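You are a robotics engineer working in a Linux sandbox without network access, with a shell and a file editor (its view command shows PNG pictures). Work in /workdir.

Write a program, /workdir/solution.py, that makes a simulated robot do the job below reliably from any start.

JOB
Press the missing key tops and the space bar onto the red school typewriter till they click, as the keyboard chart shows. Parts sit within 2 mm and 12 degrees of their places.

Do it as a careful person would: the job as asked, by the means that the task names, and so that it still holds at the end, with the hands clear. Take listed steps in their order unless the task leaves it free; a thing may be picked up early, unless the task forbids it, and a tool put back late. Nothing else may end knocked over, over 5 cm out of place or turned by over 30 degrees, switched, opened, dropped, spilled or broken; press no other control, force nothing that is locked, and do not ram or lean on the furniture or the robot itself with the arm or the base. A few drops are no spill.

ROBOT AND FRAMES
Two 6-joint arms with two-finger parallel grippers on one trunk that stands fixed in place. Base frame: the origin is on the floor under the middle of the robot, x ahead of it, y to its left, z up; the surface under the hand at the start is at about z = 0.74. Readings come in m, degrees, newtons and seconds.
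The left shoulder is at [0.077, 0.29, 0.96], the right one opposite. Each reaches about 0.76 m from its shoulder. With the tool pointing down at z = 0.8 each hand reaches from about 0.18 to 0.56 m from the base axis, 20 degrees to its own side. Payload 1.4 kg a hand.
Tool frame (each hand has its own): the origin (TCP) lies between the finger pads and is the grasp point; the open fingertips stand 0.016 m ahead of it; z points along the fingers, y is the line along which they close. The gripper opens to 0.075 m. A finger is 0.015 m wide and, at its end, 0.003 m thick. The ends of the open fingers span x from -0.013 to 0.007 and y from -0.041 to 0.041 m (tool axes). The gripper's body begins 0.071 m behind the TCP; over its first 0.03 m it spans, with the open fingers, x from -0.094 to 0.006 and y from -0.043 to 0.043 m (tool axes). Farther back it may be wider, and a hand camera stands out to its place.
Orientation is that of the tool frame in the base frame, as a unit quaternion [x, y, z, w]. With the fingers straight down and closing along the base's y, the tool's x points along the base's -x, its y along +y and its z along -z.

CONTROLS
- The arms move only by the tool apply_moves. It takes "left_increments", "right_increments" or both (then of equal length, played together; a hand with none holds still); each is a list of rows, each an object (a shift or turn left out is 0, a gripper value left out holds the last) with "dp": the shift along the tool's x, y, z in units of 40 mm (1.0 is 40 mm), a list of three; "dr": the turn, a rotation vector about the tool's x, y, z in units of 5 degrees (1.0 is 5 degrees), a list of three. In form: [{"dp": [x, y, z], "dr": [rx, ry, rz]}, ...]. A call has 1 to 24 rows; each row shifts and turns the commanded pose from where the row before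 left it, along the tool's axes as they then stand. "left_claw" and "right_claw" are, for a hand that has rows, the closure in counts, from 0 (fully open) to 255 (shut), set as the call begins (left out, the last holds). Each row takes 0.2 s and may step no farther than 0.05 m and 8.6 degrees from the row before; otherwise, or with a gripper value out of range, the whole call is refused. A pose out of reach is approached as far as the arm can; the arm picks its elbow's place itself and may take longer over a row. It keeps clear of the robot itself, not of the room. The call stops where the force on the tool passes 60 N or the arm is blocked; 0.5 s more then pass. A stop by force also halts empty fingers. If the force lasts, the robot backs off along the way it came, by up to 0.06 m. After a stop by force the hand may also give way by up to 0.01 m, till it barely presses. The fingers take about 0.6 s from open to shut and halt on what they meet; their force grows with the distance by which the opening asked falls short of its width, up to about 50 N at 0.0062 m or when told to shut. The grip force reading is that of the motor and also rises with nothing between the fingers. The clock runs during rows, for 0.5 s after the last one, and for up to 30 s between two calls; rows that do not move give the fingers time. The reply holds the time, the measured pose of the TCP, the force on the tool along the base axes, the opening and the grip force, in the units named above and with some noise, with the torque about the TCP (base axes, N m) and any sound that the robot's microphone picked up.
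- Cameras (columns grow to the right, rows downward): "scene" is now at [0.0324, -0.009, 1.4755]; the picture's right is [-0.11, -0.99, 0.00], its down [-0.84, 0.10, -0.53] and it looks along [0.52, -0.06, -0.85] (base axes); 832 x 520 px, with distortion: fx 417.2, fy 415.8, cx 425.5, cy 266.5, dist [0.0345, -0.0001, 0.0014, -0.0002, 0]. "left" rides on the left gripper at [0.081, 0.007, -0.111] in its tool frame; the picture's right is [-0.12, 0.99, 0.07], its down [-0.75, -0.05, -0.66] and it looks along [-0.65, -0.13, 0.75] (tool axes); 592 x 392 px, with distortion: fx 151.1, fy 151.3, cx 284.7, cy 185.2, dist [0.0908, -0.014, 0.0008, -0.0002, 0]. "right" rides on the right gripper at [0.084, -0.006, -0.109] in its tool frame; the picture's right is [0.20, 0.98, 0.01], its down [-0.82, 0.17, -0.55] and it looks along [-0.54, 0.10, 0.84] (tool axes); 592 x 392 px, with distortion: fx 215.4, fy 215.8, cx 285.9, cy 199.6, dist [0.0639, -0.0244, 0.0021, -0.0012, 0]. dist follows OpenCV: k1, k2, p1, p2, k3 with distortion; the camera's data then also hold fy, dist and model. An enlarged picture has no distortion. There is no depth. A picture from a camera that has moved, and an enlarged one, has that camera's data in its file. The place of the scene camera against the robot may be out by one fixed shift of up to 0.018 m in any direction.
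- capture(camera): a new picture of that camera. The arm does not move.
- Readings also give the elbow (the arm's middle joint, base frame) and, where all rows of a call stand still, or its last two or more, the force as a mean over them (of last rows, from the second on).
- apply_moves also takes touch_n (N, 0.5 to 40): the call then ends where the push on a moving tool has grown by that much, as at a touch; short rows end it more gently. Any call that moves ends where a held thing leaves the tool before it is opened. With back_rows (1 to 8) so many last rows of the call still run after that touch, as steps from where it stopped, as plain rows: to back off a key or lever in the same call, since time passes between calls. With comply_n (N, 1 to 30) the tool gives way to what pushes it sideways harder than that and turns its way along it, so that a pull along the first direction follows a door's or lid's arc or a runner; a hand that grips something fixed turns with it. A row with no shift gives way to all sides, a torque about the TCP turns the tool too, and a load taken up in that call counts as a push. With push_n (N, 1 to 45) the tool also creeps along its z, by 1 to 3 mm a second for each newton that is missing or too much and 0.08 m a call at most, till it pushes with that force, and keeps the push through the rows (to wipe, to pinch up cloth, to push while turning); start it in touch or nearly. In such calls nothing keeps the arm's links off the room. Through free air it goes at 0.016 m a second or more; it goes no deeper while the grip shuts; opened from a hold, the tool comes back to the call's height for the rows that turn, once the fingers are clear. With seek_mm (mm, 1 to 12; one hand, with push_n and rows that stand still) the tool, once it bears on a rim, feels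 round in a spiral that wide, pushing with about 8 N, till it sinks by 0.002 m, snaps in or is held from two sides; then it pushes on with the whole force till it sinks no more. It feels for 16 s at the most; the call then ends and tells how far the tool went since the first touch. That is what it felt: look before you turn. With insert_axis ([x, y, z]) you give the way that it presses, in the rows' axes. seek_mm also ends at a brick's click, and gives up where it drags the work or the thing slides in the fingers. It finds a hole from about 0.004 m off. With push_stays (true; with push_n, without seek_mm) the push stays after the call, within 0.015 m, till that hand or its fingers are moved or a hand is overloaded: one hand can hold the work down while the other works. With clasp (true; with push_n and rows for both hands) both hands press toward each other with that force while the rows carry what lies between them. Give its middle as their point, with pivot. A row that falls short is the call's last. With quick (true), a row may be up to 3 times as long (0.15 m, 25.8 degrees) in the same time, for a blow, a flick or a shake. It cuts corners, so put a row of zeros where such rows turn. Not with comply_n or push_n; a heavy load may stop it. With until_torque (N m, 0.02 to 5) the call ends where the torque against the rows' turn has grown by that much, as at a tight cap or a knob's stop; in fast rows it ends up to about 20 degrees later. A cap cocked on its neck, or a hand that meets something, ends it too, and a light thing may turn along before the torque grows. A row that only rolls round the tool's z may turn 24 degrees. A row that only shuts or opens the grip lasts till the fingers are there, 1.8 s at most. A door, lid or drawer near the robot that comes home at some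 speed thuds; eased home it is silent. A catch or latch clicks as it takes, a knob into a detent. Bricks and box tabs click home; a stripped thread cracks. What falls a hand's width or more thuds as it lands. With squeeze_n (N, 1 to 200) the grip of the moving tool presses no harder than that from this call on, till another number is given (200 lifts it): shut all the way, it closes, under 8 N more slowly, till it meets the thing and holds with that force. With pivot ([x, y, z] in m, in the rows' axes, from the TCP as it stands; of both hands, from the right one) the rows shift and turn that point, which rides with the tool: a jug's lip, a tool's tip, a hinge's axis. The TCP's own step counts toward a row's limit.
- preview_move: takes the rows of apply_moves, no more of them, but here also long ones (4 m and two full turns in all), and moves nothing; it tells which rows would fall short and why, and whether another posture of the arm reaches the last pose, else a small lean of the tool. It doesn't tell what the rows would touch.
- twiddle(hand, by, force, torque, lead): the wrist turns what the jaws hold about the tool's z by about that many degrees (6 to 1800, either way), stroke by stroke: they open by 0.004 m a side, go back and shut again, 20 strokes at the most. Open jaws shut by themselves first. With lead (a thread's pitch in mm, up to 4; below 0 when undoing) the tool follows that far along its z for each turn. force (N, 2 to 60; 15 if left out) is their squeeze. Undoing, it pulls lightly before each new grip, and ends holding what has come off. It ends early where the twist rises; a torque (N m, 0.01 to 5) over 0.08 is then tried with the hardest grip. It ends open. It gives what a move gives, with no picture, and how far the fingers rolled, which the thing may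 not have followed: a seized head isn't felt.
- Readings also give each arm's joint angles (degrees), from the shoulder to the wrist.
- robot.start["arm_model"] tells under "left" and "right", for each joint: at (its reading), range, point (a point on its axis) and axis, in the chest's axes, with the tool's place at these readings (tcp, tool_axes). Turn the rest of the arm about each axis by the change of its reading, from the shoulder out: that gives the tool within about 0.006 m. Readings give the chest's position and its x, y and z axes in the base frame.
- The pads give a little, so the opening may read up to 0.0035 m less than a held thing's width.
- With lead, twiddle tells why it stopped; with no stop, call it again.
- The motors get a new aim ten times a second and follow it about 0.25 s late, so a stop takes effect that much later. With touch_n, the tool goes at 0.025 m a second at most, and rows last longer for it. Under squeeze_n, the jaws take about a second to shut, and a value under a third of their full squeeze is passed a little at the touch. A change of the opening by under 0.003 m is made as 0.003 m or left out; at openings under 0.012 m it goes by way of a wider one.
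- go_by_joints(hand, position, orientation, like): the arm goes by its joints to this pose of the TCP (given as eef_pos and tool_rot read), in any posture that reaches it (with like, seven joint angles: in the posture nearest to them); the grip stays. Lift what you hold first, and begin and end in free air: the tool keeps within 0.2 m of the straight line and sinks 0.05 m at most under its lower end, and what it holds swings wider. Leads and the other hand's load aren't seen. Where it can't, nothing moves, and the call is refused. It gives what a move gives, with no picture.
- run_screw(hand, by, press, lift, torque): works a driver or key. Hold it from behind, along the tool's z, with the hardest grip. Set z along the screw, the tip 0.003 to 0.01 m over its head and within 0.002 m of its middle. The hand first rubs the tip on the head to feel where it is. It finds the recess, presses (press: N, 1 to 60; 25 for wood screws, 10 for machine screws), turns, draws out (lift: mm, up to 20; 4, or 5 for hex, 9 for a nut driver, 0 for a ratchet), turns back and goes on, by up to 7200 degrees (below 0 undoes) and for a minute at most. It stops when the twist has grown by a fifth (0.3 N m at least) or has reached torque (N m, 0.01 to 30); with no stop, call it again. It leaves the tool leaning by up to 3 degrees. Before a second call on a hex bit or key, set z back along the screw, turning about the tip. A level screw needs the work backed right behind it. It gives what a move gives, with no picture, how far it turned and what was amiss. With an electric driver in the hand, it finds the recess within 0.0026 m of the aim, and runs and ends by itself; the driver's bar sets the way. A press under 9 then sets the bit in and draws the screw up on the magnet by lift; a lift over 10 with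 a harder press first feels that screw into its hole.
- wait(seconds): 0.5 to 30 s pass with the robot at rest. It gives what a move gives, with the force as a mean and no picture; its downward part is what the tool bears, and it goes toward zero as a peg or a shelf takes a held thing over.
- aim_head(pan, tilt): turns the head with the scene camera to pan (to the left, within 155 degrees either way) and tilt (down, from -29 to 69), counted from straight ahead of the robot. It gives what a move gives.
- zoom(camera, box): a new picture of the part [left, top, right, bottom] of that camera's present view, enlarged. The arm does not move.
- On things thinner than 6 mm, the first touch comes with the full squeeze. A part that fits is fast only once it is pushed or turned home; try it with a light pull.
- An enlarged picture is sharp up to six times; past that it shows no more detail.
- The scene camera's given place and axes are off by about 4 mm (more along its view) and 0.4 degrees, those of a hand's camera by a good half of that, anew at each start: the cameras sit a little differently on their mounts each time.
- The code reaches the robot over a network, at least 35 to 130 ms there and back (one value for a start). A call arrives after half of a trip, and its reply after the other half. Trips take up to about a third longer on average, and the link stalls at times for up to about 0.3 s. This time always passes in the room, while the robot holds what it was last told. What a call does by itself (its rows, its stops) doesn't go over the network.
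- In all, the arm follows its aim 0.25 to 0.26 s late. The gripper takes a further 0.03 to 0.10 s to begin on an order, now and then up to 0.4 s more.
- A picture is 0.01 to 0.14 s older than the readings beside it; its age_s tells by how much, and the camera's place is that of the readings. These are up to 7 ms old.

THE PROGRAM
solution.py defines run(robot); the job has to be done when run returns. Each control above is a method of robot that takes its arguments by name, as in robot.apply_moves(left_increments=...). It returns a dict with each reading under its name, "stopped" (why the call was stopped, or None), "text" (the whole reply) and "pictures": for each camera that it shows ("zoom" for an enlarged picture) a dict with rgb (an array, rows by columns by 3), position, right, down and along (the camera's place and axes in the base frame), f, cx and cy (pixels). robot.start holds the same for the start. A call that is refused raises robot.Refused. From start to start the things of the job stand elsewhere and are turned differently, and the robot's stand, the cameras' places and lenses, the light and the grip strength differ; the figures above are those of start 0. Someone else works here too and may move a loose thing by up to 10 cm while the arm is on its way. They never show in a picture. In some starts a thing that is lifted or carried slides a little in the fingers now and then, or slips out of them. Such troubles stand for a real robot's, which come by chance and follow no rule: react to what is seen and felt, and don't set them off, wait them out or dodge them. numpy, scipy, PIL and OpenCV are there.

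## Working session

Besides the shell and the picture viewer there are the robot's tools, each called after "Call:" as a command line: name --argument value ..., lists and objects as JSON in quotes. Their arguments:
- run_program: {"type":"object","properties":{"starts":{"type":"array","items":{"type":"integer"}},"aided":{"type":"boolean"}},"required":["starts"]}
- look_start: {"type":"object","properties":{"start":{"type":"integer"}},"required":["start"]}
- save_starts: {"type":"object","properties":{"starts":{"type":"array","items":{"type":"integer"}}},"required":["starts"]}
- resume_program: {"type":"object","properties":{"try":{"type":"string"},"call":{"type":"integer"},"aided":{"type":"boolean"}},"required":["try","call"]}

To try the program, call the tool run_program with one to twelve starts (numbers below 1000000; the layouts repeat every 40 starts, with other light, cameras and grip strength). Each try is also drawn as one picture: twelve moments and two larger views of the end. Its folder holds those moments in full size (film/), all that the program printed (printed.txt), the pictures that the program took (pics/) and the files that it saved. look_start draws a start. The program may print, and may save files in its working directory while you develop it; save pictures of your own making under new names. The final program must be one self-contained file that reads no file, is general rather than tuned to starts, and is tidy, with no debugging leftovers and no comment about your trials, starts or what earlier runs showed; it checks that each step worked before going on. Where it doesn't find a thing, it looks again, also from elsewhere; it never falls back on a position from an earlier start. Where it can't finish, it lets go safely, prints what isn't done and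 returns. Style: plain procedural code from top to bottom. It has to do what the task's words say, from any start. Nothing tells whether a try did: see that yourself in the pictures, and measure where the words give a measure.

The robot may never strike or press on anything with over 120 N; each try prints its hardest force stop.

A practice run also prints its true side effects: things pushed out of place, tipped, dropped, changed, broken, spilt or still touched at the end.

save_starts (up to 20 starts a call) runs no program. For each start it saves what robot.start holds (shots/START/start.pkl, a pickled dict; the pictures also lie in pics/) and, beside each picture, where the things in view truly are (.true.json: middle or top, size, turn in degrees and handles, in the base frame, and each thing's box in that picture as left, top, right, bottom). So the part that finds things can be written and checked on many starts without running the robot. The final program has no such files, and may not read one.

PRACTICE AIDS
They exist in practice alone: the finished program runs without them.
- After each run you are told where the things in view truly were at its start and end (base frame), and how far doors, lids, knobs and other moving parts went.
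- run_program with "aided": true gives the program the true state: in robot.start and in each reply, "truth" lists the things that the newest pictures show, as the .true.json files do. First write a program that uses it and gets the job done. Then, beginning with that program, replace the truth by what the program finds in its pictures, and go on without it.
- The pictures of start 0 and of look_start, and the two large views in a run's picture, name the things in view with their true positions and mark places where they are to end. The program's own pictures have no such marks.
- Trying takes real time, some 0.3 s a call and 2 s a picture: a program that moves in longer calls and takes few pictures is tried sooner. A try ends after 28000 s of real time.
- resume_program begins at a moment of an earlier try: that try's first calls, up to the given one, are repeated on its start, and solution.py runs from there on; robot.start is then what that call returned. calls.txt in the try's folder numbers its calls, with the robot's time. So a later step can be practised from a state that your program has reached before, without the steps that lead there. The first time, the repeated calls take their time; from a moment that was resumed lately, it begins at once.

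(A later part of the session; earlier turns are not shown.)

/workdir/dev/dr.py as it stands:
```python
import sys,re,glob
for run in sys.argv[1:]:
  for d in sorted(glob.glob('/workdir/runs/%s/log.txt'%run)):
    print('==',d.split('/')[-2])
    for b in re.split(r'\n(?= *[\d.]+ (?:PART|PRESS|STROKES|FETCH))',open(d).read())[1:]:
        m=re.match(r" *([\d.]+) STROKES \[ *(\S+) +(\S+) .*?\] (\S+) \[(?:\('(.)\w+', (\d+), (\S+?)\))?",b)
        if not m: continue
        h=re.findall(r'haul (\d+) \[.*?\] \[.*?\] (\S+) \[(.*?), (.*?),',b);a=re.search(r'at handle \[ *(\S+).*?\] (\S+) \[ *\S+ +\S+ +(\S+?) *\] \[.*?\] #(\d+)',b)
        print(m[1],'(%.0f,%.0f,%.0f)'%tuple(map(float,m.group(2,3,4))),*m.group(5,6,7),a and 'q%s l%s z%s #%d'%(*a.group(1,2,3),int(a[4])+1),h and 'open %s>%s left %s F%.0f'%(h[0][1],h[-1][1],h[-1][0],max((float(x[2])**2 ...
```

Call:
run_program --starts '[59,99,33,73,107,19,43,48,63,68,41,62]' --aided true

```text
start 59: the program ran to its end; ended at 1971 s after 1749 calls; force stops 0; side effects: none; picture: runs/036_start59/film.png
truly, at the start (base frame, m): red school typewriter middle [0.685, -0.008, 0.818], turned 69.0 degrees; space bar middle [0.421, -0.38, 0.765], turned 89.0 degrees; letter a key top middle [0.298, -0.378, 0.764], turned -91.0 degrees; letter s key top middle [0.483, 0.231, 0.764], turned -102.0 degrees; letter d key top middle [0.393, 0.202, 0.764], turned -102.0 degrees; letter f key top middle [0.338, -0.425, 0.764], turned -91.0 degrees; letter g key top middle [0.423, 0.148, 0.764], turned -102.0 degrees; letter h key top middle [0.297, -0.424, 0.764], turned -91.0 degrees; letter j key top middle [0.339, -0.378, 0.764], turned -91.0 degrees; letter k key top middle [0.463, 0.139, 0.764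], turned -102.0 degrees; letter l key top middle [0.443, 0.239, 0.764], turned -102.0 degrees; letter z key top middle [0.383, 0.156, 0.764], turned -102.0 degrees; letter x key top middle [0.38, -0.379, 0.764], turned -91.0 degrees; letter c key top middle [0.34, -0.332, 0.764], turned -91.0 degrees; letter v key top middle [0.403, 0.248, 0.764], turned -102.0 degrees; letter b key top middle [0.381, -0.332, 0.764], turned -91.0 degrees
truly, at the end (base frame, m): red school typewriter middle [0.458, -0.089, 0.818], turned -15.0 degrees; space bar middle [0.442, -0.209, 0.778], turned 165.0 degrees; letter a key top middle [0.369, -0.152, 0.79], turned -15.0 degrees; letter s key top middle [0.386, -0.156, 0.79], turned -15.0 degrees; letter d key top middle [0.403, -0.161, 0.79], turned -15.0 degrees; letter f key top middle [0.42, -0.165, 0.79], turned -15.0 degrees; letter g key top middle [0.438, -0.17, 0.791], turned -12.0 degrees; letter h key top middle [0.455, -0.174, 0.79], turned -15.0 degrees; letter j key top middle [0.472, -0.179, 0.79], turned -15.0 degrees; letter k key top middle [0.489, -0.183, 0.79], turned -15.0 degrees; letter l key top middle [0.507, -0.188, 0.79], turned -13.0 degrees; letter z key top middle [0.37, -0.171, 0.781], turned -15.0 degrees; letter x key top middle [0.388, -0.175, 0.781], turned -14.0 degrees; letter c key top middle [0.405, -0.18, 0.781], turned -12.0 degrees; letter v key top middle [0.423, -0.185, 0.781], turned -15.0 degrees; letter b key top middle [0.44, -0.189, 0.781], turned -13.0 degrees
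Not fitted: G (the hand could not be brought to its place)

start 99: the program ran to its end; ended at 1598 s after 1427 calls; force stops 0; side effects: none; picture: runs/036_start99/film.png
truly, at the start (base frame, m): red school typewriter middle [0.685, -0.008, 0.818], turned 69.0 degrees; space bar middle [0.421, -0.38, 0.765], turned 89.0 degrees; letter a key top middle [0.298, -0.378, 0.764], turned -91.0 degrees; letter s key top middle [0.483, 0.231, 0.764], turned -102.0 degrees; letter d key top middle [0.393, 0.202, 0.764], turned -102.0 degrees; letter f key top middle [0.338, -0.425, 0.764], turned -91.0 degrees; letter g key top middle [0.423, 0.148, 0.764], turned -102.0 degrees; letter h key top middle [0.297, -0.424, 0.764], turned -91.0 degrees; letter j key top middle [0.339, -0.378, 0.764], turned -91.0 degrees; letter k key top middle [0.463, 0.139, 0.764], turned -102.0 degrees; letter l key top middle [0.443, 0.239, 0.764], turned -102.0 degrees; letter z key top middle [0.383, 0.156, 0.764], turned -102.0 degrees; letter x key top middle [0.38, -0.379, 0.764], turned -91.0 degrees; letter c key top middle [0.34, -0.332, 0.764], turned -91.0 degrees; letter v key top middle [0.403, 0.248, 0.764], turned -102.0 degrees; letter b key top middle [0.381, -0.332, 0.764], turned -91.0 degrees
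truly, at the end (base frame, m): red school typewriter middle [0.463, -0.066, 0.818], turned -8.0 degrees; space bar middle [0.462, -0.188, 0.778], turned 172.0 degrees; letter a key top middle [0.382, -0.14, 0.79], turned -8.0 degrees; letter s key top middle [0.4, -0.142, 0.79], turned -8.0 degrees; letter d key top middle [0.417, -0.145, 0.79], turned -8.0 degrees; letter f key top middle [0.435, -0.147, 0.79], turned -6.0 degrees; letter g key top middle [0.452, -0.149, 0.79], turned -7.0 degrees; letter h key top middle [0.47, -0.152, 0.79], turned -8.0 degrees; letter j key top middle [0.488, -0.154, 0.79], turned -8.0 degrees; letter k key top middle [0.505, -0.157, 0.79], turned -9.0 degrees; letter l key top middle [0.523, -0.159, 0.79], turned -8.0 degrees; letter z key top middle [0.385, -0.159, 0.781], turned -9.0 degrees; letter x key top middle [0.403, -0.161, 0.781], turned -8.0 degrees; letter c key top middle [0.421, -0.164, 0.781], turned -8.0 degrees; letter v key top middle [0.439, -0.166, 0.781], turned -9.0 degrees; letter b key top middle [0.457, -0.169, 0.781], turned -8.0 degrees

start 33: the program ran to its end; ended at 1083 s after 1024 calls; force stops 0; side effects: none; picture: runs/036_start33/film.png
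truly, at the start (base frame, m): red school typewriter middle [0.608, 0.033, 0.809], turned 103.0 degrees; space bar middle [0.428, -0.315, 0.756], turned -89.0 degrees; letter a key top middle [0.305, -0.318, 0.755], turned -89.0 degrees; letter s key top middle [0.37, 0.325, 0.755], turned -89.0 degrees; letter d key top middle [0.289, 0.276, 0.755], turned -89.0 degrees; letter f key top middle [0.347, -0.364, 0.755], turned -89.0 degrees; letter g key top middle [0.331, 0.23, 0.755], turned -89.0 degrees; letter h key top middle [0.306, -0.365, 0.755], turned -89.0 degrees; letter j key top middle [0.346, -0.317, 0.755], turned -89.0 degrees; letter k key top middle [0.372, 0.231, 0.755], turned -89.0 degrees; letter l key top middle [0.329, 0.324, 0.755], turned -89.0 degrees; letter z key top middle [0.29, 0.229, 0.755], turned -89.0 degrees; letter x key top middle [0.387, -0.316, 0.755], turned -89.0 degrees; letter c key top middle [0.345, -0.27, 0.755], turned -89.0 degrees; letter v key top middle [0.288, 0.323, 0.755], turned -89.0 degrees; letter b key top middle [0.386, -0.269, 0.755], turned -89.0 degrees
truly, at the end (base frame, m): red school typewriter middle [0.47, -0.054, 0.809], turned -126.0 degrees; space bar middle [0.363, 0.006, 0.769], turned -126.0 degrees; letter a key top middle [0.444, 0.053, 0.781], turned -126.0 degrees; letter s key top middle [0.434, 0.039, 0.781], turned -126.0 degrees; letter d key top middle [0.423, 0.024, 0.781], turned -126.0 degrees; letter f key top middle [0.412, 0.01, 0.781], turned -126.0 degrees; letter g key top middle [0.402, -0.005, 0.781], turned -126.0 degrees; letter h key top middle [0.391, -0.019, 0.781], turned -127.0 degrees; letter j key top middle [0.381, -0.033, 0.781], turned -125.0 degrees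; letter k key top middle [0.37, -0.048, 0.781], turned -127.0 degrees; letter l key top middle [0.359, -0.062, 0.781], turned -126.0 degrees; letter z key top middle [0.426, 0.059, 0.772], turned -126.0 degrees; letter x key top middle [0.415, 0.044, 0.772], turned -126.0 degrees; letter c key top middle [0.404, 0.03, 0.772], turned -127.0 degrees; letter v key top middle [0.393, 0.015, 0.772], turned -126.0 degrees; letter b key top middle [0.383, 0.0, 0.772], turned -124.0 degrees

start 73: the program ran to its end; ended at 1467 s after 1289 calls; force stops 0; side effects: key board right was pushed out of place; picture: runs/036_start73/film.png
truly, at the start (base frame, m): red school typewriter middle [0.608, 0.033, 0.809], turned 103.0 degrees; space bar middle [0.428, -0.315, 0.756], turned -89.0 degrees; letter a key top middle [0.305, -0.318, 0.755], turned -89.0 degrees; letter s key top middle [0.37, 0.325, 0.755], turned -89.0 degrees; letter d key top middle [0.289, 0.276, 0.755], turned -89.0 degrees; letter f key top middle [0.347, -0.364, 0.755], turned -89.0 degrees; letter g key top middle [0.331, 0.23, 0.755], turned -89.0 degrees; letter h key top middle [0.306, -0.365, 0.755], turned -89.0 degrees; letter j key top middle [0.346, -0.317, 0.755], turned -89.0 degrees; letter k key top middle [0.372, 0.231, 0.755], turned -89.0 degrees; letter l key top middle [0.329, 0.324, 0.755], turned -89.0 degrees; letter z key top middle [0.29, 0.229, 0.755], turned -89.0 degrees; letter x key top middle [0.387, -0.316, 0.755], turned -89.0 degrees; letter c key top middle [0.345, -0.27, 0.755], turned -89.0 degrees; letter v key top middle [0.288, 0.323, 0.755], turned -89.0 degrees; letter b key top middle [0.386, -0.269, 0.755], turned -89.0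 degrees
truly, at the end (base frame, m): red school typewriter middle [0.425, -0.064, 0.809], turned -129.0 degrees; space bar middle [0.376, -0.527, 0.74], turned 25.0 degrees; letter a key top middle [0.404, 0.043, 0.781], turned -129.0 degrees; letter s key top middle [0.393, 0.03, 0.781], turned -129.0 degrees; letter d key top middle [0.382, 0.016, 0.781], turned -129.0 degrees; letter f key top middle [0.371, 0.002, 0.781], turned -129.0 degrees; letter g key top middle [0.359, -0.012, 0.781], turned -129.0 degrees; letter h key top middle [0.348, -0.026, 0.781], turned -128.0 degrees; letter j key top middle [0.337, -0.04, 0.781], turned -129.0 degrees; letter k key top middle [0.326, -0.054, 0.781], turned -129.0 degrees; letter l key top middle [0.315, -0.068, 0.781], turned -129.0 degrees; letter z key top middle [0.386, 0.05, 0.772], turned -129.0 degrees; letter x key top middle [0.375, 0.036, 0.772], turned -129.0 degrees; letter c key top middle [0.363, 0.022, 0.772], turned -130.0 degrees; letter v key top middle [0.352, 0.008, 0.772], turned -129.0 degrees; letter b key top middle [0.34, -0.007, 0.772], turned -129.0 degrees
Not fitted: space bar (the fingers did not close on it)

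start 107: the program ran to its end; ended at 2731 s after 2878 calls; force stops 0; side effects: top m on the floor; picture: runs/036_start107/film.png
truly, at the start (base frame, m): red school typewriter middle [0.668, 0.001, 0.809], turned -179.0 degrees; space bar middle [0.574, -0.316, 0.756], turned 87.0 degrees; letter a key top middle [0.452, -0.31, 0.755], turned -93.0 degrees; letter s key top middle [0.536, 0.303, 0.755], turned -100.0 degrees; letter d key top middle [0.448, 0.271, 0.755], turned -100.0 degrees; letter f key top middle [0.49, -0.358, 0.755], turned -93.0 degrees; letter g key top middle [0.48, 0.218, 0.755], turned -100.0 degrees; letter h key top middle [0.449, -0.356, 0.755], turned -93.0 degrees; letter j key top middle [0.493, -0.312, 0.755], turned -93.0 degrees; letter k key top middle [0.52, 0.211, 0.755], turned -100.0 degrees; letter l key top middle [0.496, 0.31, 0.755], turned -100.0 degrees; letter z key top middle [0.44, 0.225, 0.755], turned -100.0 degrees; letter x key top middle [0.533, -0.314, 0.755], turned -93.0 degrees; letter c key top middle [0.495, -0.265, 0.755], turned -93.0 degrees; letter v key top middle [0.456, 0.317, 0.755], turned -100.0 degrees; letter b key top middle [0.536, -0.268, 0.755], turned -93.0 degrees
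truly, at the end (base frame, m): red school typewriter middle [0.636, -0.02, 0.809], turned -139.0 degrees; space bar middle [0.545, 0.06, 0.769], turned 41.0 degrees; letter a key top middle [0.633, 0.089, 0.781], turned -139.0 degrees; letter s key top middle [0.62, 0.077, 0.781], turned -132.0 degrees; letter d key top middle [0.606, 0.066, 0.781], turned -137.0 degrees; letter f key top middle [0.593, 0.054, 0.781], turned -138.0 degrees; letter g key top middle [0.58, 0.042, 0.781], turned -138.0 degrees; letter h key top middle [0.567, 0.03, 0.78], turned 41.0 degrees; letter j key top middle [0.553, 0.019, 0.781], turned -138.0 degrees; letter k key top middle [0.54, 0.007, 0.781], turned -139.0 degrees; letter l key top middle [0.527, -0.005, 0.781], turned -139.0 degrees; letter z key top middle [0.616, 0.099, 0.772], turned -138.0 degrees; letter x key top middle [0.533, 0.0, 0.768], turned 87.0 degrees; letter c key top middle [0.477, -0.288, 0.75], turned 27.0 degrees; letter v key top middle [0.576, 0.063, 0.772], turned -139.0 degrees; letter b key top middle [0.562, 0.051, 0.772], turned -139.0 degrees
Not fitted: M (it fell, and how it lies could not be made out)
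Not fitted: C (it is out of reach)
Not fitted: X (it fell and could not be picked up)

start 19: the program ran to its end; ended at 1490 s after 1360 calls; force stops 0; side effects: none; picture: runs/036_start19/film.png
truly, at the start (base frame, m): red school typewriter middle [0.685, -0.008, 0.818], turned 69.0 degrees; space bar middle [0.421, -0.38, 0.765], turned 89.0 degrees; letter a key top middle [0.298, -0.378, 0.764], turned -91.0 degrees; letter s key top middle [0.483, 0.231, 0.764], turned -102.0 degrees; letter d key top middle [0.393, 0.202, 0.764], turned -102.0 degrees; letter f key top middle [0.338, -0.425, 0.764], turned -91.0 degrees; letter g key top middle [0.423, 0.148, 0.764], turned -102.0 degrees; letter h key top middle [0.297, -0.424, 0.764], turned -91.0 degrees; letter j key top middle [0.339, -0.378, 0.764], turned -91.0 degrees; letter k key top middle [0.463, 0.139, 0.764], turned -102.0 degrees; letter l key top middle [0.443, 0.239, 0.764], turned -102.0 degrees; letter z key top middle [0.383, 0.156, 0.764], turned -102.0 degrees; letter x key top middle [0.38, -0.379, 0.764], turned -91.0 degrees; letter c key top middle [0.34, -0.332, 0.764], turned -91.0 degrees; letter v key top middle [0.403, 0.248, 0.764], turned -102.0 degrees; letter b key top middle [0.381, -0.332, 0.764], turned -91.0 degrees
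truly, at the end (base frame, m): red school typewriter middle [0.452, -0.021, 0.818], turned -97.0 degrees; space bar middle [0.33, -0.022, 0.778], turned 83.0 degrees; letter a key top middle [0.377, 0.059, 0.79], turned -96.0 degrees; letter s key top middle [0.375, 0.041, 0.79], turned -97.0 degrees; letter d key top middle [0.373, 0.023, 0.79], turned -97.0 degrees; letter f key top middle [0.371, 0.005, 0.79], turned -97.0 degrees; letter g key top middle [0.369, -0.012, 0.79], turned -97.0 degrees; letter h key top middle [0.367, -0.03, 0.79], turned -96.0 degrees; letter j key top middle [0.365, -0.048, 0.79], turned -97.0 degrees; letter k key top middle [0.363, -0.065, 0.79], turned -97.0 degrees; letter l key top middle [0.361, -0.083, 0.79], turned -97.0 degrees; letter z key top middle [0.358, 0.055, 0.781], turned -97.0 degrees; letter x key top middle [0.356, 0.037, 0.781], turned -97.0 degrees; letter c key top middle [0.354, 0.019, 0.781], turned -96.0 degrees; letter v key top middle [0.352, 0.0, 0.781], turned -97.0 degrees; letter b key top middle [0.35, -0.018, 0.781], turned -96.0 degrees

start 43: the program ran to its end; ended at 2298 s after 2349 calls; force stops 6, the hardest at 107 N; side effects: top b is still touched; picture: runs/036_start43/film.png
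truly, at the start (base frame, m): red school typewriter middle [0.583, 0.052, 0.805], turned 175.0 degrees; space bar middle [0.459, -0.236, 0.753], turned 100.0 degrees; letter a key top middle [0.34, -0.256, 0.752], turned -80.0 degrees; letter s key top middle [0.417, 0.406, 0.752], turned -93.0 degrees; letter d key top middle [0.334, 0.365, 0.752], turned -93.0 degrees; letter f key top middle [0.387, -0.294, 0.752], turned -80.0 degrees; letter g key top middle [0.372, 0.317, 0.752], turned -93.0 degrees; letter h key top middle [0.348, -0.301, 0.752], turned -80.0 degrees; letter j key top middle [0.38, -0.249, 0.752], turned -80.0 degrees; letter k key top middle [0.412, 0.315, 0.752], turned -93.0 degrees; letter l key top middle [0.377, 0.408, 0.752], turned -93.0 degrees; letter z key top middle [0.332, 0.319, 0.752], turned -93.0 degrees; letter x key top middle [0.419, -0.242, 0.752], turned -80.0 degrees; letter c key top middle [0.372, -0.204, 0.752], turned -80.0 degrees; letter v key top middle [0.337, 0.411, 0.752], turned -93.0 degrees; letter b key top middle [0.412, -0.197, 0.752], turned -80.0 degrees
truly, at the end (base frame, m): red school typewriter middle [0.427, 0.023, 0.805], turned -89.0 degrees; space bar middle [0.369, -0.153, 0.74], turned -3.0 degrees; letter a key top middle [0.355, -0.233, 0.747], turned -167.0 degrees; letter s key top middle [0.417, 0.406, 0.752], turned -93.0 degrees; letter d key top middle [0.334, 0.365, 0.752], turned -93.0 degrees; letter f key top middle [0.381, -0.298, 0.747], turned -173.0 degrees; letter g key top middle [0.372, 0.317, 0.752], turned -93.0 degrees; letter h key top middle [0.4, -0.266, 0.748], turned 177.0 degrees; letter j key top middle [0.368, -0.137, 0.739], turned -44.0 degrees;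 letter k key top middle [0.412, 0.315, 0.752], turned -93.0 degrees; letter l key top middle [0.377, 0.408, 0.752], turned -93.0 degrees; letter z key top middle [0.332, 0.319, 0.752], turned -93.0 degrees; letter x key top middle [0.424, -0.243, 0.752], turned -79.0 degrees; letter c key top middle [0.376, -0.206, 0.752], turned -79.0 degrees; letter v key top middle [0.337, 0.411, 0.752], turned -93.0 degrees; letter b key top middle [0.273, -0.418, 0.981], turned 156.0 degrees
Not fitted: space bar (it slipped from the fingers)
Not fitted: SHIFT (it fell and could not be picked up)
Not fitted: B (lost from sight)
Not fitted: V (it was not found)
Not fitted: C (it was not found)
Not fitted: X (it was not found)
Not fitted: Z (it was not found)
Not fitted: SHIFT (it was not found)
Not fitted: L (it was not found)
Not fitted: K (it was not found)
Not fitted: J (the hand did not get there)
Not fitted: H (lost from sight)
Not fitted: G (it was not found)
Not fitted: F (it fell and could not be picked up)
Not fitted: D (it was not found)
Not fitted: S (it was not found)
Not fitted: A (the hand did not get there)

start 48: the program ran to its end; ended at 927 s after 895 calls; force stops 0; side effects: none; picture: runs/036_start48/film.png
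truly, at the start (base frame, m): red school typewriter middle [0.666, -0.088, 0.821], turned -105.0 degrees; space bar middle [0.566, -0.379, 0.769], turned -100.0 degrees; letter a key top middle [0.448, -0.358, 0.769], turned -100.0 degrees; letter s key top middle [0.603, 0.231, 0.769], turned -102.0 degrees; letter d key top middle [0.515, 0.203, 0.769], turned -102.0 degrees; letter f key top middle [0.479, -0.41, 0.769], turned -100.0 degrees; letter g key top middle [0.545, 0.15, 0.769], turned -102.0 degrees; letter h key top middle [0.44, -0.402, 0.769], turned -100.0 degrees; letter j key top middle [0.488, -0.365, 0.769], turned -100.0 degrees; letter k key top middle [0.584, 0.142, 0.769], turned -102.0 degrees; letter l key top middle [0.564, 0.239, 0.769], turned -102.0 degrees; letter z key top middle [0.506, 0.158, 0.769], turned -102.0 degrees; letter x key top middle [0.527, -0.372, 0.769], turned -100.0 degrees; letter c key top middle [0.496, -0.32, 0.769], turned -100.0 degrees; letter b key top middle [0.535, -0.327, 0.769], turned -100.0 degrees; letter n key top middle [0.593, 0.186, 0.769], turned -102.0 degrees
truly, at the end (base frame, m): red school typewriter middle [0.595, -0.076, 0.821], turned -106.0 degrees; space bar middle [0.478, -0.059, 0.782], turned -106.0 degrees; letter a key top middle [0.536, 0.012, 0.793], turned -106.0 degrees; letter s key top middle [0.531, -0.005, 0.793], turned -103.0 degrees; letter d key top middle [0.526, -0.022, 0.793], turned -106.0 degrees; letter f key top middle [0.522, -0.038, 0.793], turned -108.0 degrees; letter g key top middle [0.517, -0.055, 0.793], turned -107.0 degrees; letter h key top middle [0.512, -0.072, 0.793], turned -105.0 degrees; letter j key top middle [0.507, -0.088, 0.793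], turned -106.0 degrees; letter k key top middle [0.503, -0.105, 0.793], turned -105.0 degrees; letter l key top middle [0.498, -0.122, 0.793], turned -106.0 degrees; letter z key top middle [0.517, 0.011, 0.785], turned -108.0 degrees; letter x key top middle [0.512, -0.006, 0.785], turned -108.0 degrees; letter c key top middle [0.507, -0.023, 0.785], turned -106.0 degrees; letter v key top middle [0.502, -0.04, 0.785], turned -106.0 degrees; letter b key top middle [0.498, -0.057, 0.785], turned -106.0 degrees

start 63: the program ran to its end; ended at 988 s after 921 calls; force stops 0; side effects: none; picture: runs/036_start63/film.png
truly, at the start (base frame, m): red school typewriter middle [0.659, -0.079, 0.81], turned -105.0 degrees; space bar middle [0.59, -0.383, 0.756], turned 80.0 degrees; letter a key top middle [0.467, -0.363, 0.756], turned -100.0 degrees; letter s key top middle [0.553, 0.263, 0.756], turned -72.0 degrees; letter d key top middle [0.489, 0.192, 0.756], turned -72.0 degrees; letter f key top middle [0.5, -0.416, 0.756], turned -100.0 degrees; letter g key top middle [0.543, 0.16, 0.756], turned -72.0 degrees; letter h key top middle [0.46, -0.409, 0.756], turned -100.0 degrees; letter j key top middle [0.508, -0.369, 0.756], turned -100.0 degrees; letter k key top middle [0.582, 0.173, 0.756], turned -72.0 degrees; letter l key top middle [0.513, 0.25, 0.756], turned -72.0 degrees; letter z key top middle [0.504, 0.147, 0.756], turned -72.0 degrees; letter x key top middle [0.549, -0.376, 0.756], turned -100.0 degrees; letter c key top middle [0.516, -0.323, 0.756], turned -100.0 degrees; letter v key top middle [0.474, 0.237, 0.756], turned -72.0 degrees; letter b key top middle [0.557, -0.33, 0.756], turned -100.0 degrees
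truly, at the end (base frame, m): red school typewriter middle [0.562, -0.063, 0.81], turned -102.0 degrees; space bar middle [0.44, -0.054, 0.77], turned 79.0 degrees; letter a key top middle [0.494, 0.024, 0.781], turned -104.0 degrees; letter d key top middle [0.487, -0.011, 0.781], turned -101.0 degrees; letter f key top middle [0.483, -0.029, 0.781], turned -101.0 degrees; letter g key top middle [0.479, -0.047, 0.781], turned -102.0 degrees; letter h key top middle [0.476, -0.064, 0.781], turned -102.0 degrees; letter j key top middle [0.472, -0.082, 0.781], turned -104.0 degrees; letter k key top middle [0.469, -0.1, 0.781], turned -102.0 degrees; letter l key top middle [0.465, -0.117, 0.781], turned -102.0 degrees; letter z key top middle [0.475, 0.022, 0.773], turned -102.0 degrees; letter x key top middle [0.471, 0.004, 0.773], turned -101.0 degrees; letter c key top middle [0.467, -0.014, 0.773], turned -101.0 degrees; letter v key top middle [0.463, -0.032, 0.773], turned -102.0 degrees; letter b key top middle [0.46, -0.05, 0.773], turned -102.0 degrees; letter n key top middle [0.456, -0.068, 0.773], turned -102.0 degrees

start 68: the program ran to its end; ended at 1151 s after 1175 calls; force stops 2, the hardest at 72 N; side effects: none; picture: runs/036_start68/film.png
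truly, at the start (base frame, m): red school typewriter middle [0.643, -0.062, 0.818], turned -87.0 degrees; space bar middle [0.591, -0.375, 0.768], turned 81.0 degrees; letter a key top middle [0.476, -0.356, 0.767], turned -99.0 degrees; letter s key top middle [0.531, 0.259, 0.767], turned -85.0 degrees; letter d key top middle [0.458, 0.208, 0.767], turned -85.0 degrees; letter f key top middle [0.507, -0.406, 0.767], turned -99.0 degrees; letter g key top middle [0.5, 0.167, 0.767], turned -85.0 degrees; letter h key top middle [0.469, -0.4, 0.767], turned -99.0 degrees; letter j key top middle [0.514, -0.363, 0.767], turned -99.0 degrees; letter k key top middle [0.539, 0.171, 0.767], turned -85.0 degrees; letter l key top middle [0.493, 0.256, 0.767], turned -85.0 degrees; letter z key top middle [0.462, 0.164, 0.767], turned -85.0 degrees; letter c key top middle [0.522, -0.319, 0.767], turned -99.0 degrees; letter v key top middle [0.454, 0.252, 0.767], turned -85.0 degrees; letter n key top middle [0.535, 0.215, 0.767], turned -85.0 degrees; letter m key top middle [0.483, -0.312, 0.767], turned -99.0 degrees
truly, at the end (base frame, m): red school typewriter middle [0.556, -0.039, 0.818], turned -96.0 degrees; space bar middle [0.441, -0.042, 0.78], turned -96.0 degrees; letter a key top middle [0.485, 0.036, 0.791], turned -96.0 degrees; letter s key top middle [0.483, 0.019, 0.791], turned -93.0 degrees; letter d key top middle [0.481, 0.002, 0.791], turned -96.0 degrees; letter f key top middle [0.479, -0.015, 0.791], turned -98.0 degrees; letter g key top middle [0.478, -0.032, 0.791], turned -96.0 degrees; letter h key top middle [0.476, -0.048, 0.791], turned -96.0 degrees; letter j key top middle [0.474, -0.065, 0.791], turned -96.0 degrees; letter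 k key top middle [0.472, -0.082, 0.791], turned -96.0 degrees; letter l key top middle [0.471, -0.099, 0.791], turned -96.0 degrees; letter z key top middle [0.467, 0.032, 0.783], turned -96.0 degrees; letter x key top middle [0.465, 0.015, 0.783], turned -97.0 degrees; letter c key top middle [0.463, -0.003, 0.783], turned -97.0 degrees; letter v key top middle [0.472, 0.231, 0.771], turned -86.0 degrees; letter b key top middle [0.46, -0.037, 0.783], turned -95.0 degrees
Not fitted: N (it is out of reach)
Not fitted: V (it fell and could not be picked up)

start 41: the program ran to its end; ended at 150 s after 251 calls; force stops 0; side effects: none; picture: runs/036_start41/film.png
truly, at the start (base frame, m): red school typewriter middle [0.445, -0.122, 0.818], turned -86.0 degrees; space bar middle [0.427, -0.364, 0.768], turned 114.0 degrees; letter a key top middle [0.32, -0.412, 0.767], turned -66.0 degrees; letter s key top middle [0.402, 0.215, 0.767], turned -88.0 degrees; letter d key top middle [0.326, 0.167, 0.767], turned -88.0 degrees; letter f key top middle [0.374, -0.437, 0.767], turned -66.0 degrees; letter g key top middle [0.367, 0.124, 0.767], turned -88.0 degrees; letter h key top middle [0.338, -0.453, 0.767], turned -66.0 degrees; letter j key top middle [0.356, -0.396, 0.767], turned -66.0 degrees; letter k key top middle [0.406, 0.125, 0.767], turned -88.0 degrees; letter l key top middle [0.363, 0.213, 0.767], turned -88.0 degrees; letter z key top middle [0.327, 0.122, 0.767], turned -88.0 degrees; letter x key top middle [0.391, -0.38, 0.767], turned -66.0 degrees; letter c key top middle [0.337, -0.355, 0.767], turned -66.0 degrees; letter v key top middle [0.324, 0.211, 0.767], turned -88.0 degrees; letter b key top middle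 [0.373, -0.339, 0.767], turned -66.0 degrees
truly, at the end (base frame, m): red school typewriter middle [0.445, -0.122, 0.818], turned -86.0 degrees; space bar middle [0.427, -0.364, 0.768], turned 114.0 degrees; letter a key top middle [0.32, -0.412, 0.767], turned -66.0 degrees; letter s key top middle [0.402, 0.215, 0.767], turned -88.0 degrees; letter d key top middle [0.326, 0.167, 0.767], turned -88.0 degrees; letter f key top middle [0.374, -0.437, 0.767], turned -66.0 degrees; letter g key top middle [0.367, 0.124, 0.767], turned -88.0 degrees; letter h key top middle [0.338, -0.453, 0.767], turned -66.0 degrees; letter j key top middle [0.356, -0.396, 0.767], turned -66.0 degrees; letter k key top middle [0.406, 0.125, 0.767], turned -88.0 degrees; letter l key top middle [0.363, 0.213, 0.767], turned -88.0 degrees; letter z key top middle [0.327, 0.122, 0.767], turned -88.0 degrees; letter x key top middle [0.391, -0.38, 0.767], turned -66.0 degrees; letter c key top middle [0.337, -0.355, 0.767], turned -66.0 degrees; letter v key top middle [0.324, 0.211, 0.767], turned -88.0 degrees; letter b key top middle [0.373, -0.339, 0.767], turned -66.0 degrees
Not fitted: space bar (the typewriter and its two racks were not all found)
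Not fitted: SHIFT (the typewriter and its two racks were not all found)
Not fitted: M (the typewriter and its two racks were not all found)
Not fitted: N (the typewriter and its two racks were not all found)
Not fitted: B (the typewriter and its two racks were not all found)
Not fitted: V (the typewriter and its two racks were not all found)
Not fitted: C (the typewriter and its two racks were not all found)
Not fitted: X (the typewriter and its two racks were not all found)
Not fitted: Z (the typewriter and its two racks were not all found)
Not fitted: SHIFT (the typewriter and its two racks were not all found)
Not fitted: L (the typewriter and its two racks were not all found)
Not fitted: K (the typewriter and its two racks were not all found)
Not fitted: J (the typewriter and its two racks were not all found)
Not fitted: H (the typewriter and its two racks were not all found)
Not fitted: G (the typewriter and its two racks were not all found)
Not fitted: F (the typewriter and its two racks were not all found)
Not fitted: D (the typewriter and its two racks were not all found)
Not fitted: S (the typewriter and its two racks were not all found)
Not fitted: A (the typewriter and its two racks were not all found)

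start 62: the program ran to its end; ended at 822 s after 758 calls; force stops 0; side effects: none; picture: runs/036_start62/film.png
truly, at the start (base frame, m): red school typewriter middle [0.529, 0.037, 0.81], turned -106.0 degrees; space bar middle [0.49, -0.232, 0.757], turned -90.0 degrees; letter a key top middle [0.369, -0.232, 0.757], turned -90.0 degrees; letter s key top middle [0.414, 0.382, 0.757], turned -77.0 degrees; letter d key top middle [0.346, 0.318, 0.757], turned -77.0 degrees; letter f key top middle [0.409, -0.278, 0.757], turned -90.0 degrees; letter g key top middle [0.396, 0.282, 0.757], turned -77.0 degrees; letter h key top middle [0.368, -0.278, 0.757], turned -90.0 degrees; letter j key top middle [0.409, -0.232, 0.757], turned -90.0 degrees; letter k key top middle [0.436, 0.291, 0.757], turned -77.0 degrees; letter l key top middle [0.375, 0.372, 0.757], turned -77.0 degrees; letter z key top middle [0.357, 0.273, 0.757], turned -77.0 degrees; letter x key top middle [0.45, -0.232, 0.757], turned -90.0 degrees; letter c key top middle [0.409, -0.186, 0.757], turned -90.0 degrees; letter v key top middle [0.335, 0.363, 0.757], turned -77.0 degrees; letter b key top middle [0.45, -0.186, 0.757], turned -90.0 degrees
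truly, at the end (base frame, m): red school typewriter middle [0.529, 0.037, 0.81], turned -106.0 degrees; space bar middle [0.41, 0.055, 0.77], turned -106.0 degrees; letter a key top middle [0.469, 0.127, 0.782], turned -106.0 degrees; letter s key top middle [0.464, 0.11, 0.782], turned -106.0 degrees; letter d key top middle [0.459, 0.093, 0.782], turned -107.0 degrees; letter f key top middle [0.454, 0.076, 0.782], turned -107.0 degrees; letter g key top middle [0.449, 0.059, 0.782], turned -106.0 degrees; letter h key top middle [0.444, 0.042, 0.782], turned -105.0 degrees; letter j key top middle [0.439, 0.025, 0.782], turned -107.0 degrees; letter k key top middle [0.435, 0.008, 0.782], turned -106.0 degrees; letter l key top middle [0.43, -0.009, 0.782], turned -107.0 degrees; letter z key top middle [0.45, 0.126, 0.773], turned -106.0 degrees; letter x key top middle [0.445, 0.109, 0.773], turned -107.0 degrees; letter c key top middle [0.44, 0.091, 0.773], turned -106.0 degrees; letter v key top middle [0.435, 0.074, 0.773], turned -106.0 degrees; letter b key top middle [0.43, 0.057, 0.773], turned -106.0 degrees
```

```bash
cd /workdir && python3 dev/dr.py '036_*' | cut -c1-170
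```

```text
== 036_start107
68.9 (649,-4,-179) l 6 26 q14.55 l40.0 z0.85 #74 open 9.6>9.9 left 0 F14 
109.3 (598,-6,-155) r 9 37 q169.29 l60.0 z0.34 #87 [] 0.58 0.55 0.54 [0. 0. 0.] the fingers found no hold to slide it by
148.1 (604,-19,-157) r 5 20 q167.55 l40.0 z1.22 #100 open 32.7>32.7 left 0 F18 0.62 0.61 0.62 [0. 0. 0.] 
193.1 (629,-41,-140) r 5 21 q169.29 l60.0 z-0.24 #113 [] 0.58 0.55 0.56 [0. 0. 0.] the fingers found no hold to slide it by
226.3 (629,-42,-140) r 5 21 q169.29 l60.0 z0.73 #126 [] 0.53 0.54 0.54 [0. 0. 0.] the fingers found no hold to slide it by
259.7 (629,-42,-140) r 5 21 q169.29 l60.0 z0.83 #139 [] 0.57 0.53 0.53 [0. 0. 0.] the fingers found no hold to slide it by
292.8 (629,-42,-140) r 5 21 q169.29 l60.0 z-0.13 #152 [] 0.53 0.54 0.54 [0. 0. 0.] the fingers found no hold to slide it by
325.4 (629,-41,-140) r 5 21 q169.29 l60.0 z0.41 #165 [] 0.54 0.55 0.54 [0. 0. 0.] the fingers found no hold to slide it by
358.9 (629,-42,-140) r 5 21 q169.29 l60.0 z0.31 #178 [] 0.56 0.54 0.54 [0. 0. 0.] the fingers found no hold to slide it by
391.9 (629,-42,-140) r 5 21 q169.29 l60.0 z0.14 #191 [] 0.58 0.55 0.53 [0. 0. 0.] the fingers found no hold to slide it by
425.4 (629,-42,-140) r 5 21 q169.29 l60.0 z1.05 #204 [] 0.52 0.55 0.55 [0. 0. 0.] the fingers found no hold to slide it by
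458.8 (629,-42,-140) r 5 21 q169.29 l60.0 z0.45 #217 [] 0.56 0.54 0.55 [0. 0. 0.] the fingers found no hold to slide it by
492.4 (629,-42,-140) r 5 21 q169.29 l60.0 z0.38 #230 [] 0.58 0.54 0.55 [0. 0. 0.] the fingers found no hold to slide it by
525.5 (629,-42,-140) r 5 21 q169.29 l60.0 z0.03 #243 [] 0.57 0.54 0.55 [0. 0. 0.] the fingers found no hold to slide it by
== 036_start19
88.7 (682,-3,68) r 7 13 q-153.58 l65.0 z-0.68 #97 open 33.2>33.2 left 0 F8 0.63 0.65 0.68 [-10.83  -5.83  -9.65] 
134.0 (622,-90,80) r 10 -42 q-153.58 l65.0 z-0.61 #110 open 32.9>33.2 left 0 F8 0.64 0.69 0.7 [-5.86 -5.75  1.06] 
179.4 (580,-31,42) r 2 -8 q-153.58 l65.0 z-0.33 #123 open 33.2>33.5 left 0 F6 0.6 0.66 0.6 [-24.03   1.52   2.98] 
216.4 (583,-16,37) r 8 -30 q1.45 l40.0 z-2.27 #133 open 9.9>10.2 left 0 F10 
253.3 (534,-99,9) l 6 -21 q-153.58 l65.0 z-80.68 #146 [] 0.67 0.65 0.68 [-6.46  2.77  0.52] the fingers found no hold to slide it by
289.4 (538,-101,9) l 7 -25 q-153.58 l65.0 z-79.57 #159 [] 0.64 0.65 0.64 [0. 0. 0.] the fingers found no hold to slide it by
318.0 (538,-100,9) l 7 -25 q-153.58 l65.0 z-82.73 #172 [] 0.65 0.65 0.65 [-6.59  3.21  0.54] the fingers found no hold to slide it by
348.9 (538,-102,9) l 9 -36 q-153.58 l65.0 z0.13 #185 open 32.9>33.8 left 0 F9 0.63 0.63 0.63 [0. 0. 0.] 
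394.7 (633,-61,-19) r 8 -34 q2.63 l30.0 z0.72 #195 open 9.6>9.9 left 0 F7 
441.5 (562,-19,-51) l 7 -25 q-153.8 l70.0 z0.65 #213 open 32.2>0.0 left 6 F2 0.57 0.59 0.6 [0. 0. 0.] 
489.6 (591,-43,-53) l 3 -11 q-153.58 l65.0 z0.29 #226 open 33.2>33.5 left 0 F9 0.61 0.65 0.64 [-16.91   6.87   0.59] 
528.0 (625,-77,-58) r 10 -31 q10.55 l10.0 z1.09 #236 open 9.6>9.9 left 0 F11 
575.0 (475,-62,-89) l 3 -9 q3.98 l20.0 z0.78 #256 open 9.6>9.9 left 0 F7 
622.9 (449,-32,-99) None None None None [] 
== 036_start33
72.6 (609,35,105) l 10 37 q166.37 l30.0 z-0.19 #86 open 33.1>0.0 left 2 F10 0.55 0.52 0.51 [0. 0. 0.] 
119.5 (522,61,137) l 4 12 q13.37 l30.0 z0.62 #96 open 9.7>10.3 left 0 F15 
152.5 (519,105,149) l 9 35 q167.55 l40.0 z0.3 #109 open 33.2>33.2 left 0 F15 0.59 0.53 0.54 [0. 0. 0.] 
197.9 (574,44,178) l 8 33 q12.02 l20.0 z0.02 #119 open 9.7>9.8 left 0 F8 
235.9 (505,1,-151) l 7 29 q10.55 l10.0 z0.84 #129 open 9.7>9.8 left 0 F7 
273.5 (471,-65,-125) None None None None [] 
== 036_start41
== 036_start43
59.2 (571,42,169) r 10 39 q167.55 l40.0 z0.67 #56 open 32.3>32.7 left 2 F29 0.68 0.67 0.66 [12.48  6.01 -5.49] 
115.1 (612,-16,-157) l 7 14 q12.02 l20.0 z0.33 #66 open 9.2>10.2 left 0 F21 
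164.9 (530,109,-146) l 5 21 q12.02 l20.0 z0.78 #76 open 9.6>9.6 left 0 F9 
204.3 (505,69,-127) l 9 37 q5.45 l10.0 z0.57 #86 open 9.2>9.6 left 0 F18 
252.0 (433,5,-94) None None None None [] 
== 036_start48
43.2 (693,-93,-101) r 6 -1 q13.37 l30.0 z0.58 #42 open 9.4>0.0 left 0 F15 
78.4 (591,-93,-100) None None None None [] 
== 036_start59
193.8 (679,-6,68) r 7 6 q-153.58 l65.0 z-15.7 #206 open 33.1>0.0 left 5 F16 0.73 0.77 0.74 [-9.27 -6.35 -8.78] 
231.5 (668,-14,68) r 5 10 q-153.58 l65.0 z-0.8 #219 open 33.1>0.0 left 2 F17 0.71 0.77 0.75 [ -9.6  -4.7 -10. ] 
271.9 (652,-35,69) r 4 -1 q-153.58 l65.0 z-2.15 #232 open 33.1>0.0 left 0 F17 0.72 0.75 0.74 [-8.62 -3.96 -5.32] 
313.6 (620,-74,66) r 8 -33 q-153.58 l65.0 z-1.96 #245 open 33.1>33.4 left 0 F15 0.69 0.77 0.77 [-9.71 -1.25 -8.23] 
361.1 (571,-16,35) r 10 -42 q1.45 l40.0 z0.24 #255 open 9.8>10.6 left 0 F13 
403.2 (493,-76,-2) r 4 -15 q3.98 l20.0 z0.89 #265 open 9.8>10.2 left 0 F14 
440.6 (458,-96,-17) l 7 -25 q-153.58 l65.0 z-79.88 #278 [] 0.76 0.77 0.77 [-5.92  1.12  0.6 ] the fingers found no hold to slide it by
477.9 (467,-97,-17) l 10 -35 q-153.58 l65.0 z-80.91 #291 [] 0.76 0.75 0.75 [-7.75  3.33  1.14] the fingers found no hold to slide it by
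507.8 (469,-96,-17) l 7 -25 q-153.58 l65.0 z-82.63 #304 [] 0.77 0.77 0.77 [-7.58  2.84  0.65] the fingers found no hold to slide it by
538.7 (469,-96,-17) l 7 -25 q-153.58 l65.0 z-82.86 #317 [] 0.77 0.75 0.75 [-7.79  3.66  0.47] the fingers found no hold to slide it by
569.3 (469,-96,-17) l 7 -25 q-153.58 l65.0 z-80.35 #330 [] 0.76 0.77 0.76 [-7.28  2.11  0.63] the fingers found no hold to slide it by
600.4 (469,-96,-17) l 7 -25 q-153.58 l65.0 z-83.17 #343 [] 0.77 0.77 0.77 [-7.58  2.44  0.63] the fingers found no hold to slide it by
631.5 (468,-96,-17) l 7 -25 q-153.58 l65.0 z-81.14 #356 [] 0.78 0.77 0.78 [-7.9   1.46  0.69] the fingers found no hold to slide it by
662.5 (469,-96,-17) l 7 -25 q-153.58 l65.0 z-82.6 #369 [] 0.74 0.74 0.74 [-8.09  2.05  0.66] the fingers found no hold to slide it by
== 036_start62
40.5 (517,26,-107) None None None None [] 
== 036_start63
45.9 (633,-86,-107) r 3 6 q12.02 l20.0 z2.22 #44 open 9.9>9.9 left 0 F13 
80.9 (607,-91,-97) l 3 -7 q1.45 l40.0 z0.48 #54 open 9.6>9.9 left 0 F13 
120.5 (575,-70,-106) None None None None [] 
== 036_start68
45.2 (674,-63,-84) r 5 -11 q13.37 l30.0 z1.6 #44 open 9.3>9.9 left 0 F22 
85.5 (559,-47,-100) None None None None [] 
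== 036_start73
78.7 (610,32,104) l 10 37 q167.55 l40.0 z-1.45 #90 open 33.2>33.5 left 0 F18 0.66 0.64 0.66 [ 5.57 -0.25 -7.45] 
135.5 (497,66,146) l 10 39 q166.37 l30.0 z0.47 #103 open 32.9>32.9 left 7 F24 0.6 0.59 0.57 [0. 0. 0.] 
179.0 (493,43,157) r 10 35 q165.02 l20.0 z-1.48 #116 open 33.2>33.2 left 7 F31 0.57 0.61 0.6 [0. 0. 0.] 
230.2 (480,56,167) r 10 41 q166.37 l30.0 z0.41 #129 open 32.1>32.7 left 2 F44 0.61 0.61 0.58 [0. 0. 0.] 
285.9 (474,-25,-155) r 4 14 q167.55 l40.0 z-14.95 #145 open 18.9>0.0 left 4 F26 0.28 0.27 0.3 [0. 0. 0.] 
323.6 (472,-15,-155) l 3 12 q12.02 l20.0 z0.36 #155 open 9.7>10.0 left 0 F10 
365.3 (452,-61,-140) l 3 12 q10.55 l10.0 z0.17 #165 open 9.7>10.0 left 0 F13 
401.1 (423,-77,-127) None None None None [] 
== 036_start99
87.2 (679,-4,68) r 7 6 q-153.58 l65.0 z-17.08 #97 open 33.0>0.0 left 6 F21 0.71 0.75 0.74 [-8.88 -8.18 -7.84] 
123.8 (677,-2,68) r 7 13 q-153.58 l65.0 z-10.01 #109 open 33.0>0.0 left 5 F21 0.71 0.77 0.73 [-7.9  -4.6  -5.17] 
159.8 (670,-11,68) r 6 12 q-153.58 l65.0 z-14.86 #120 open 33.0>0.0 left 5 F18 0.71 0.76 0.73 [-8.43 -6.31 -7.74] 
194.1 (670,-10,68) r 6 12 q-153.58 l65.0 z-1.28 #133 open 33.0>0.0 left 4 F18 0.72 0.77 0.72 [-8.74 -5.09 -5.46] 
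231.1 (665,-22,68) r 7 -22 q-153.58 l65.0 z-16.97 #144 open 33.3>0.0 left 4 F16 0.69 0.75 0.73 [-9.46 -4.22 -9.45] 
264.9 (656,-26,64) r 6 -19 q-153.58 l65.0 z-15.12 #155 open 33.0>0.0 left 3 F16 0.71 0.75 0.76 [-11.78  -2.97  -6.44] 
299.2 (644,-30,60) r 3 8 q-153.58 l65.0 z-2.88 #168 open 33.0>1.0 left 1 F18 0.7 0.75 0.78 [-13.09  -2.83  -4.43] 
337.1 (642,-38,61) r 6 -22 q-153.58 l65.0 z-15.17 #179 open 33.0>0.0 left 3 F13 0.68 0.76 0.77 [-12.5   -3.7   -7.27] 
372.3 (630,-39,57) r 5 -19 q-153.58 l65.0 z-3.46 #192 open 33.0>33.0 left 0 F15 0.66 0.75 0.76 [-14.04  -3.15  -7.39] 
414.1 (571,-43,35) r 10 -43 q1.45 l40.0 z0.17 #202 open 9.6>0.0 left 1 F15 
453.5 (486,-59,1) r 5 -19 q3.98 l20.0 z0.16 #212 open 9.6>0.0 left 0 F12 
488.0 (463,-71,-10) None None None None [] 
```

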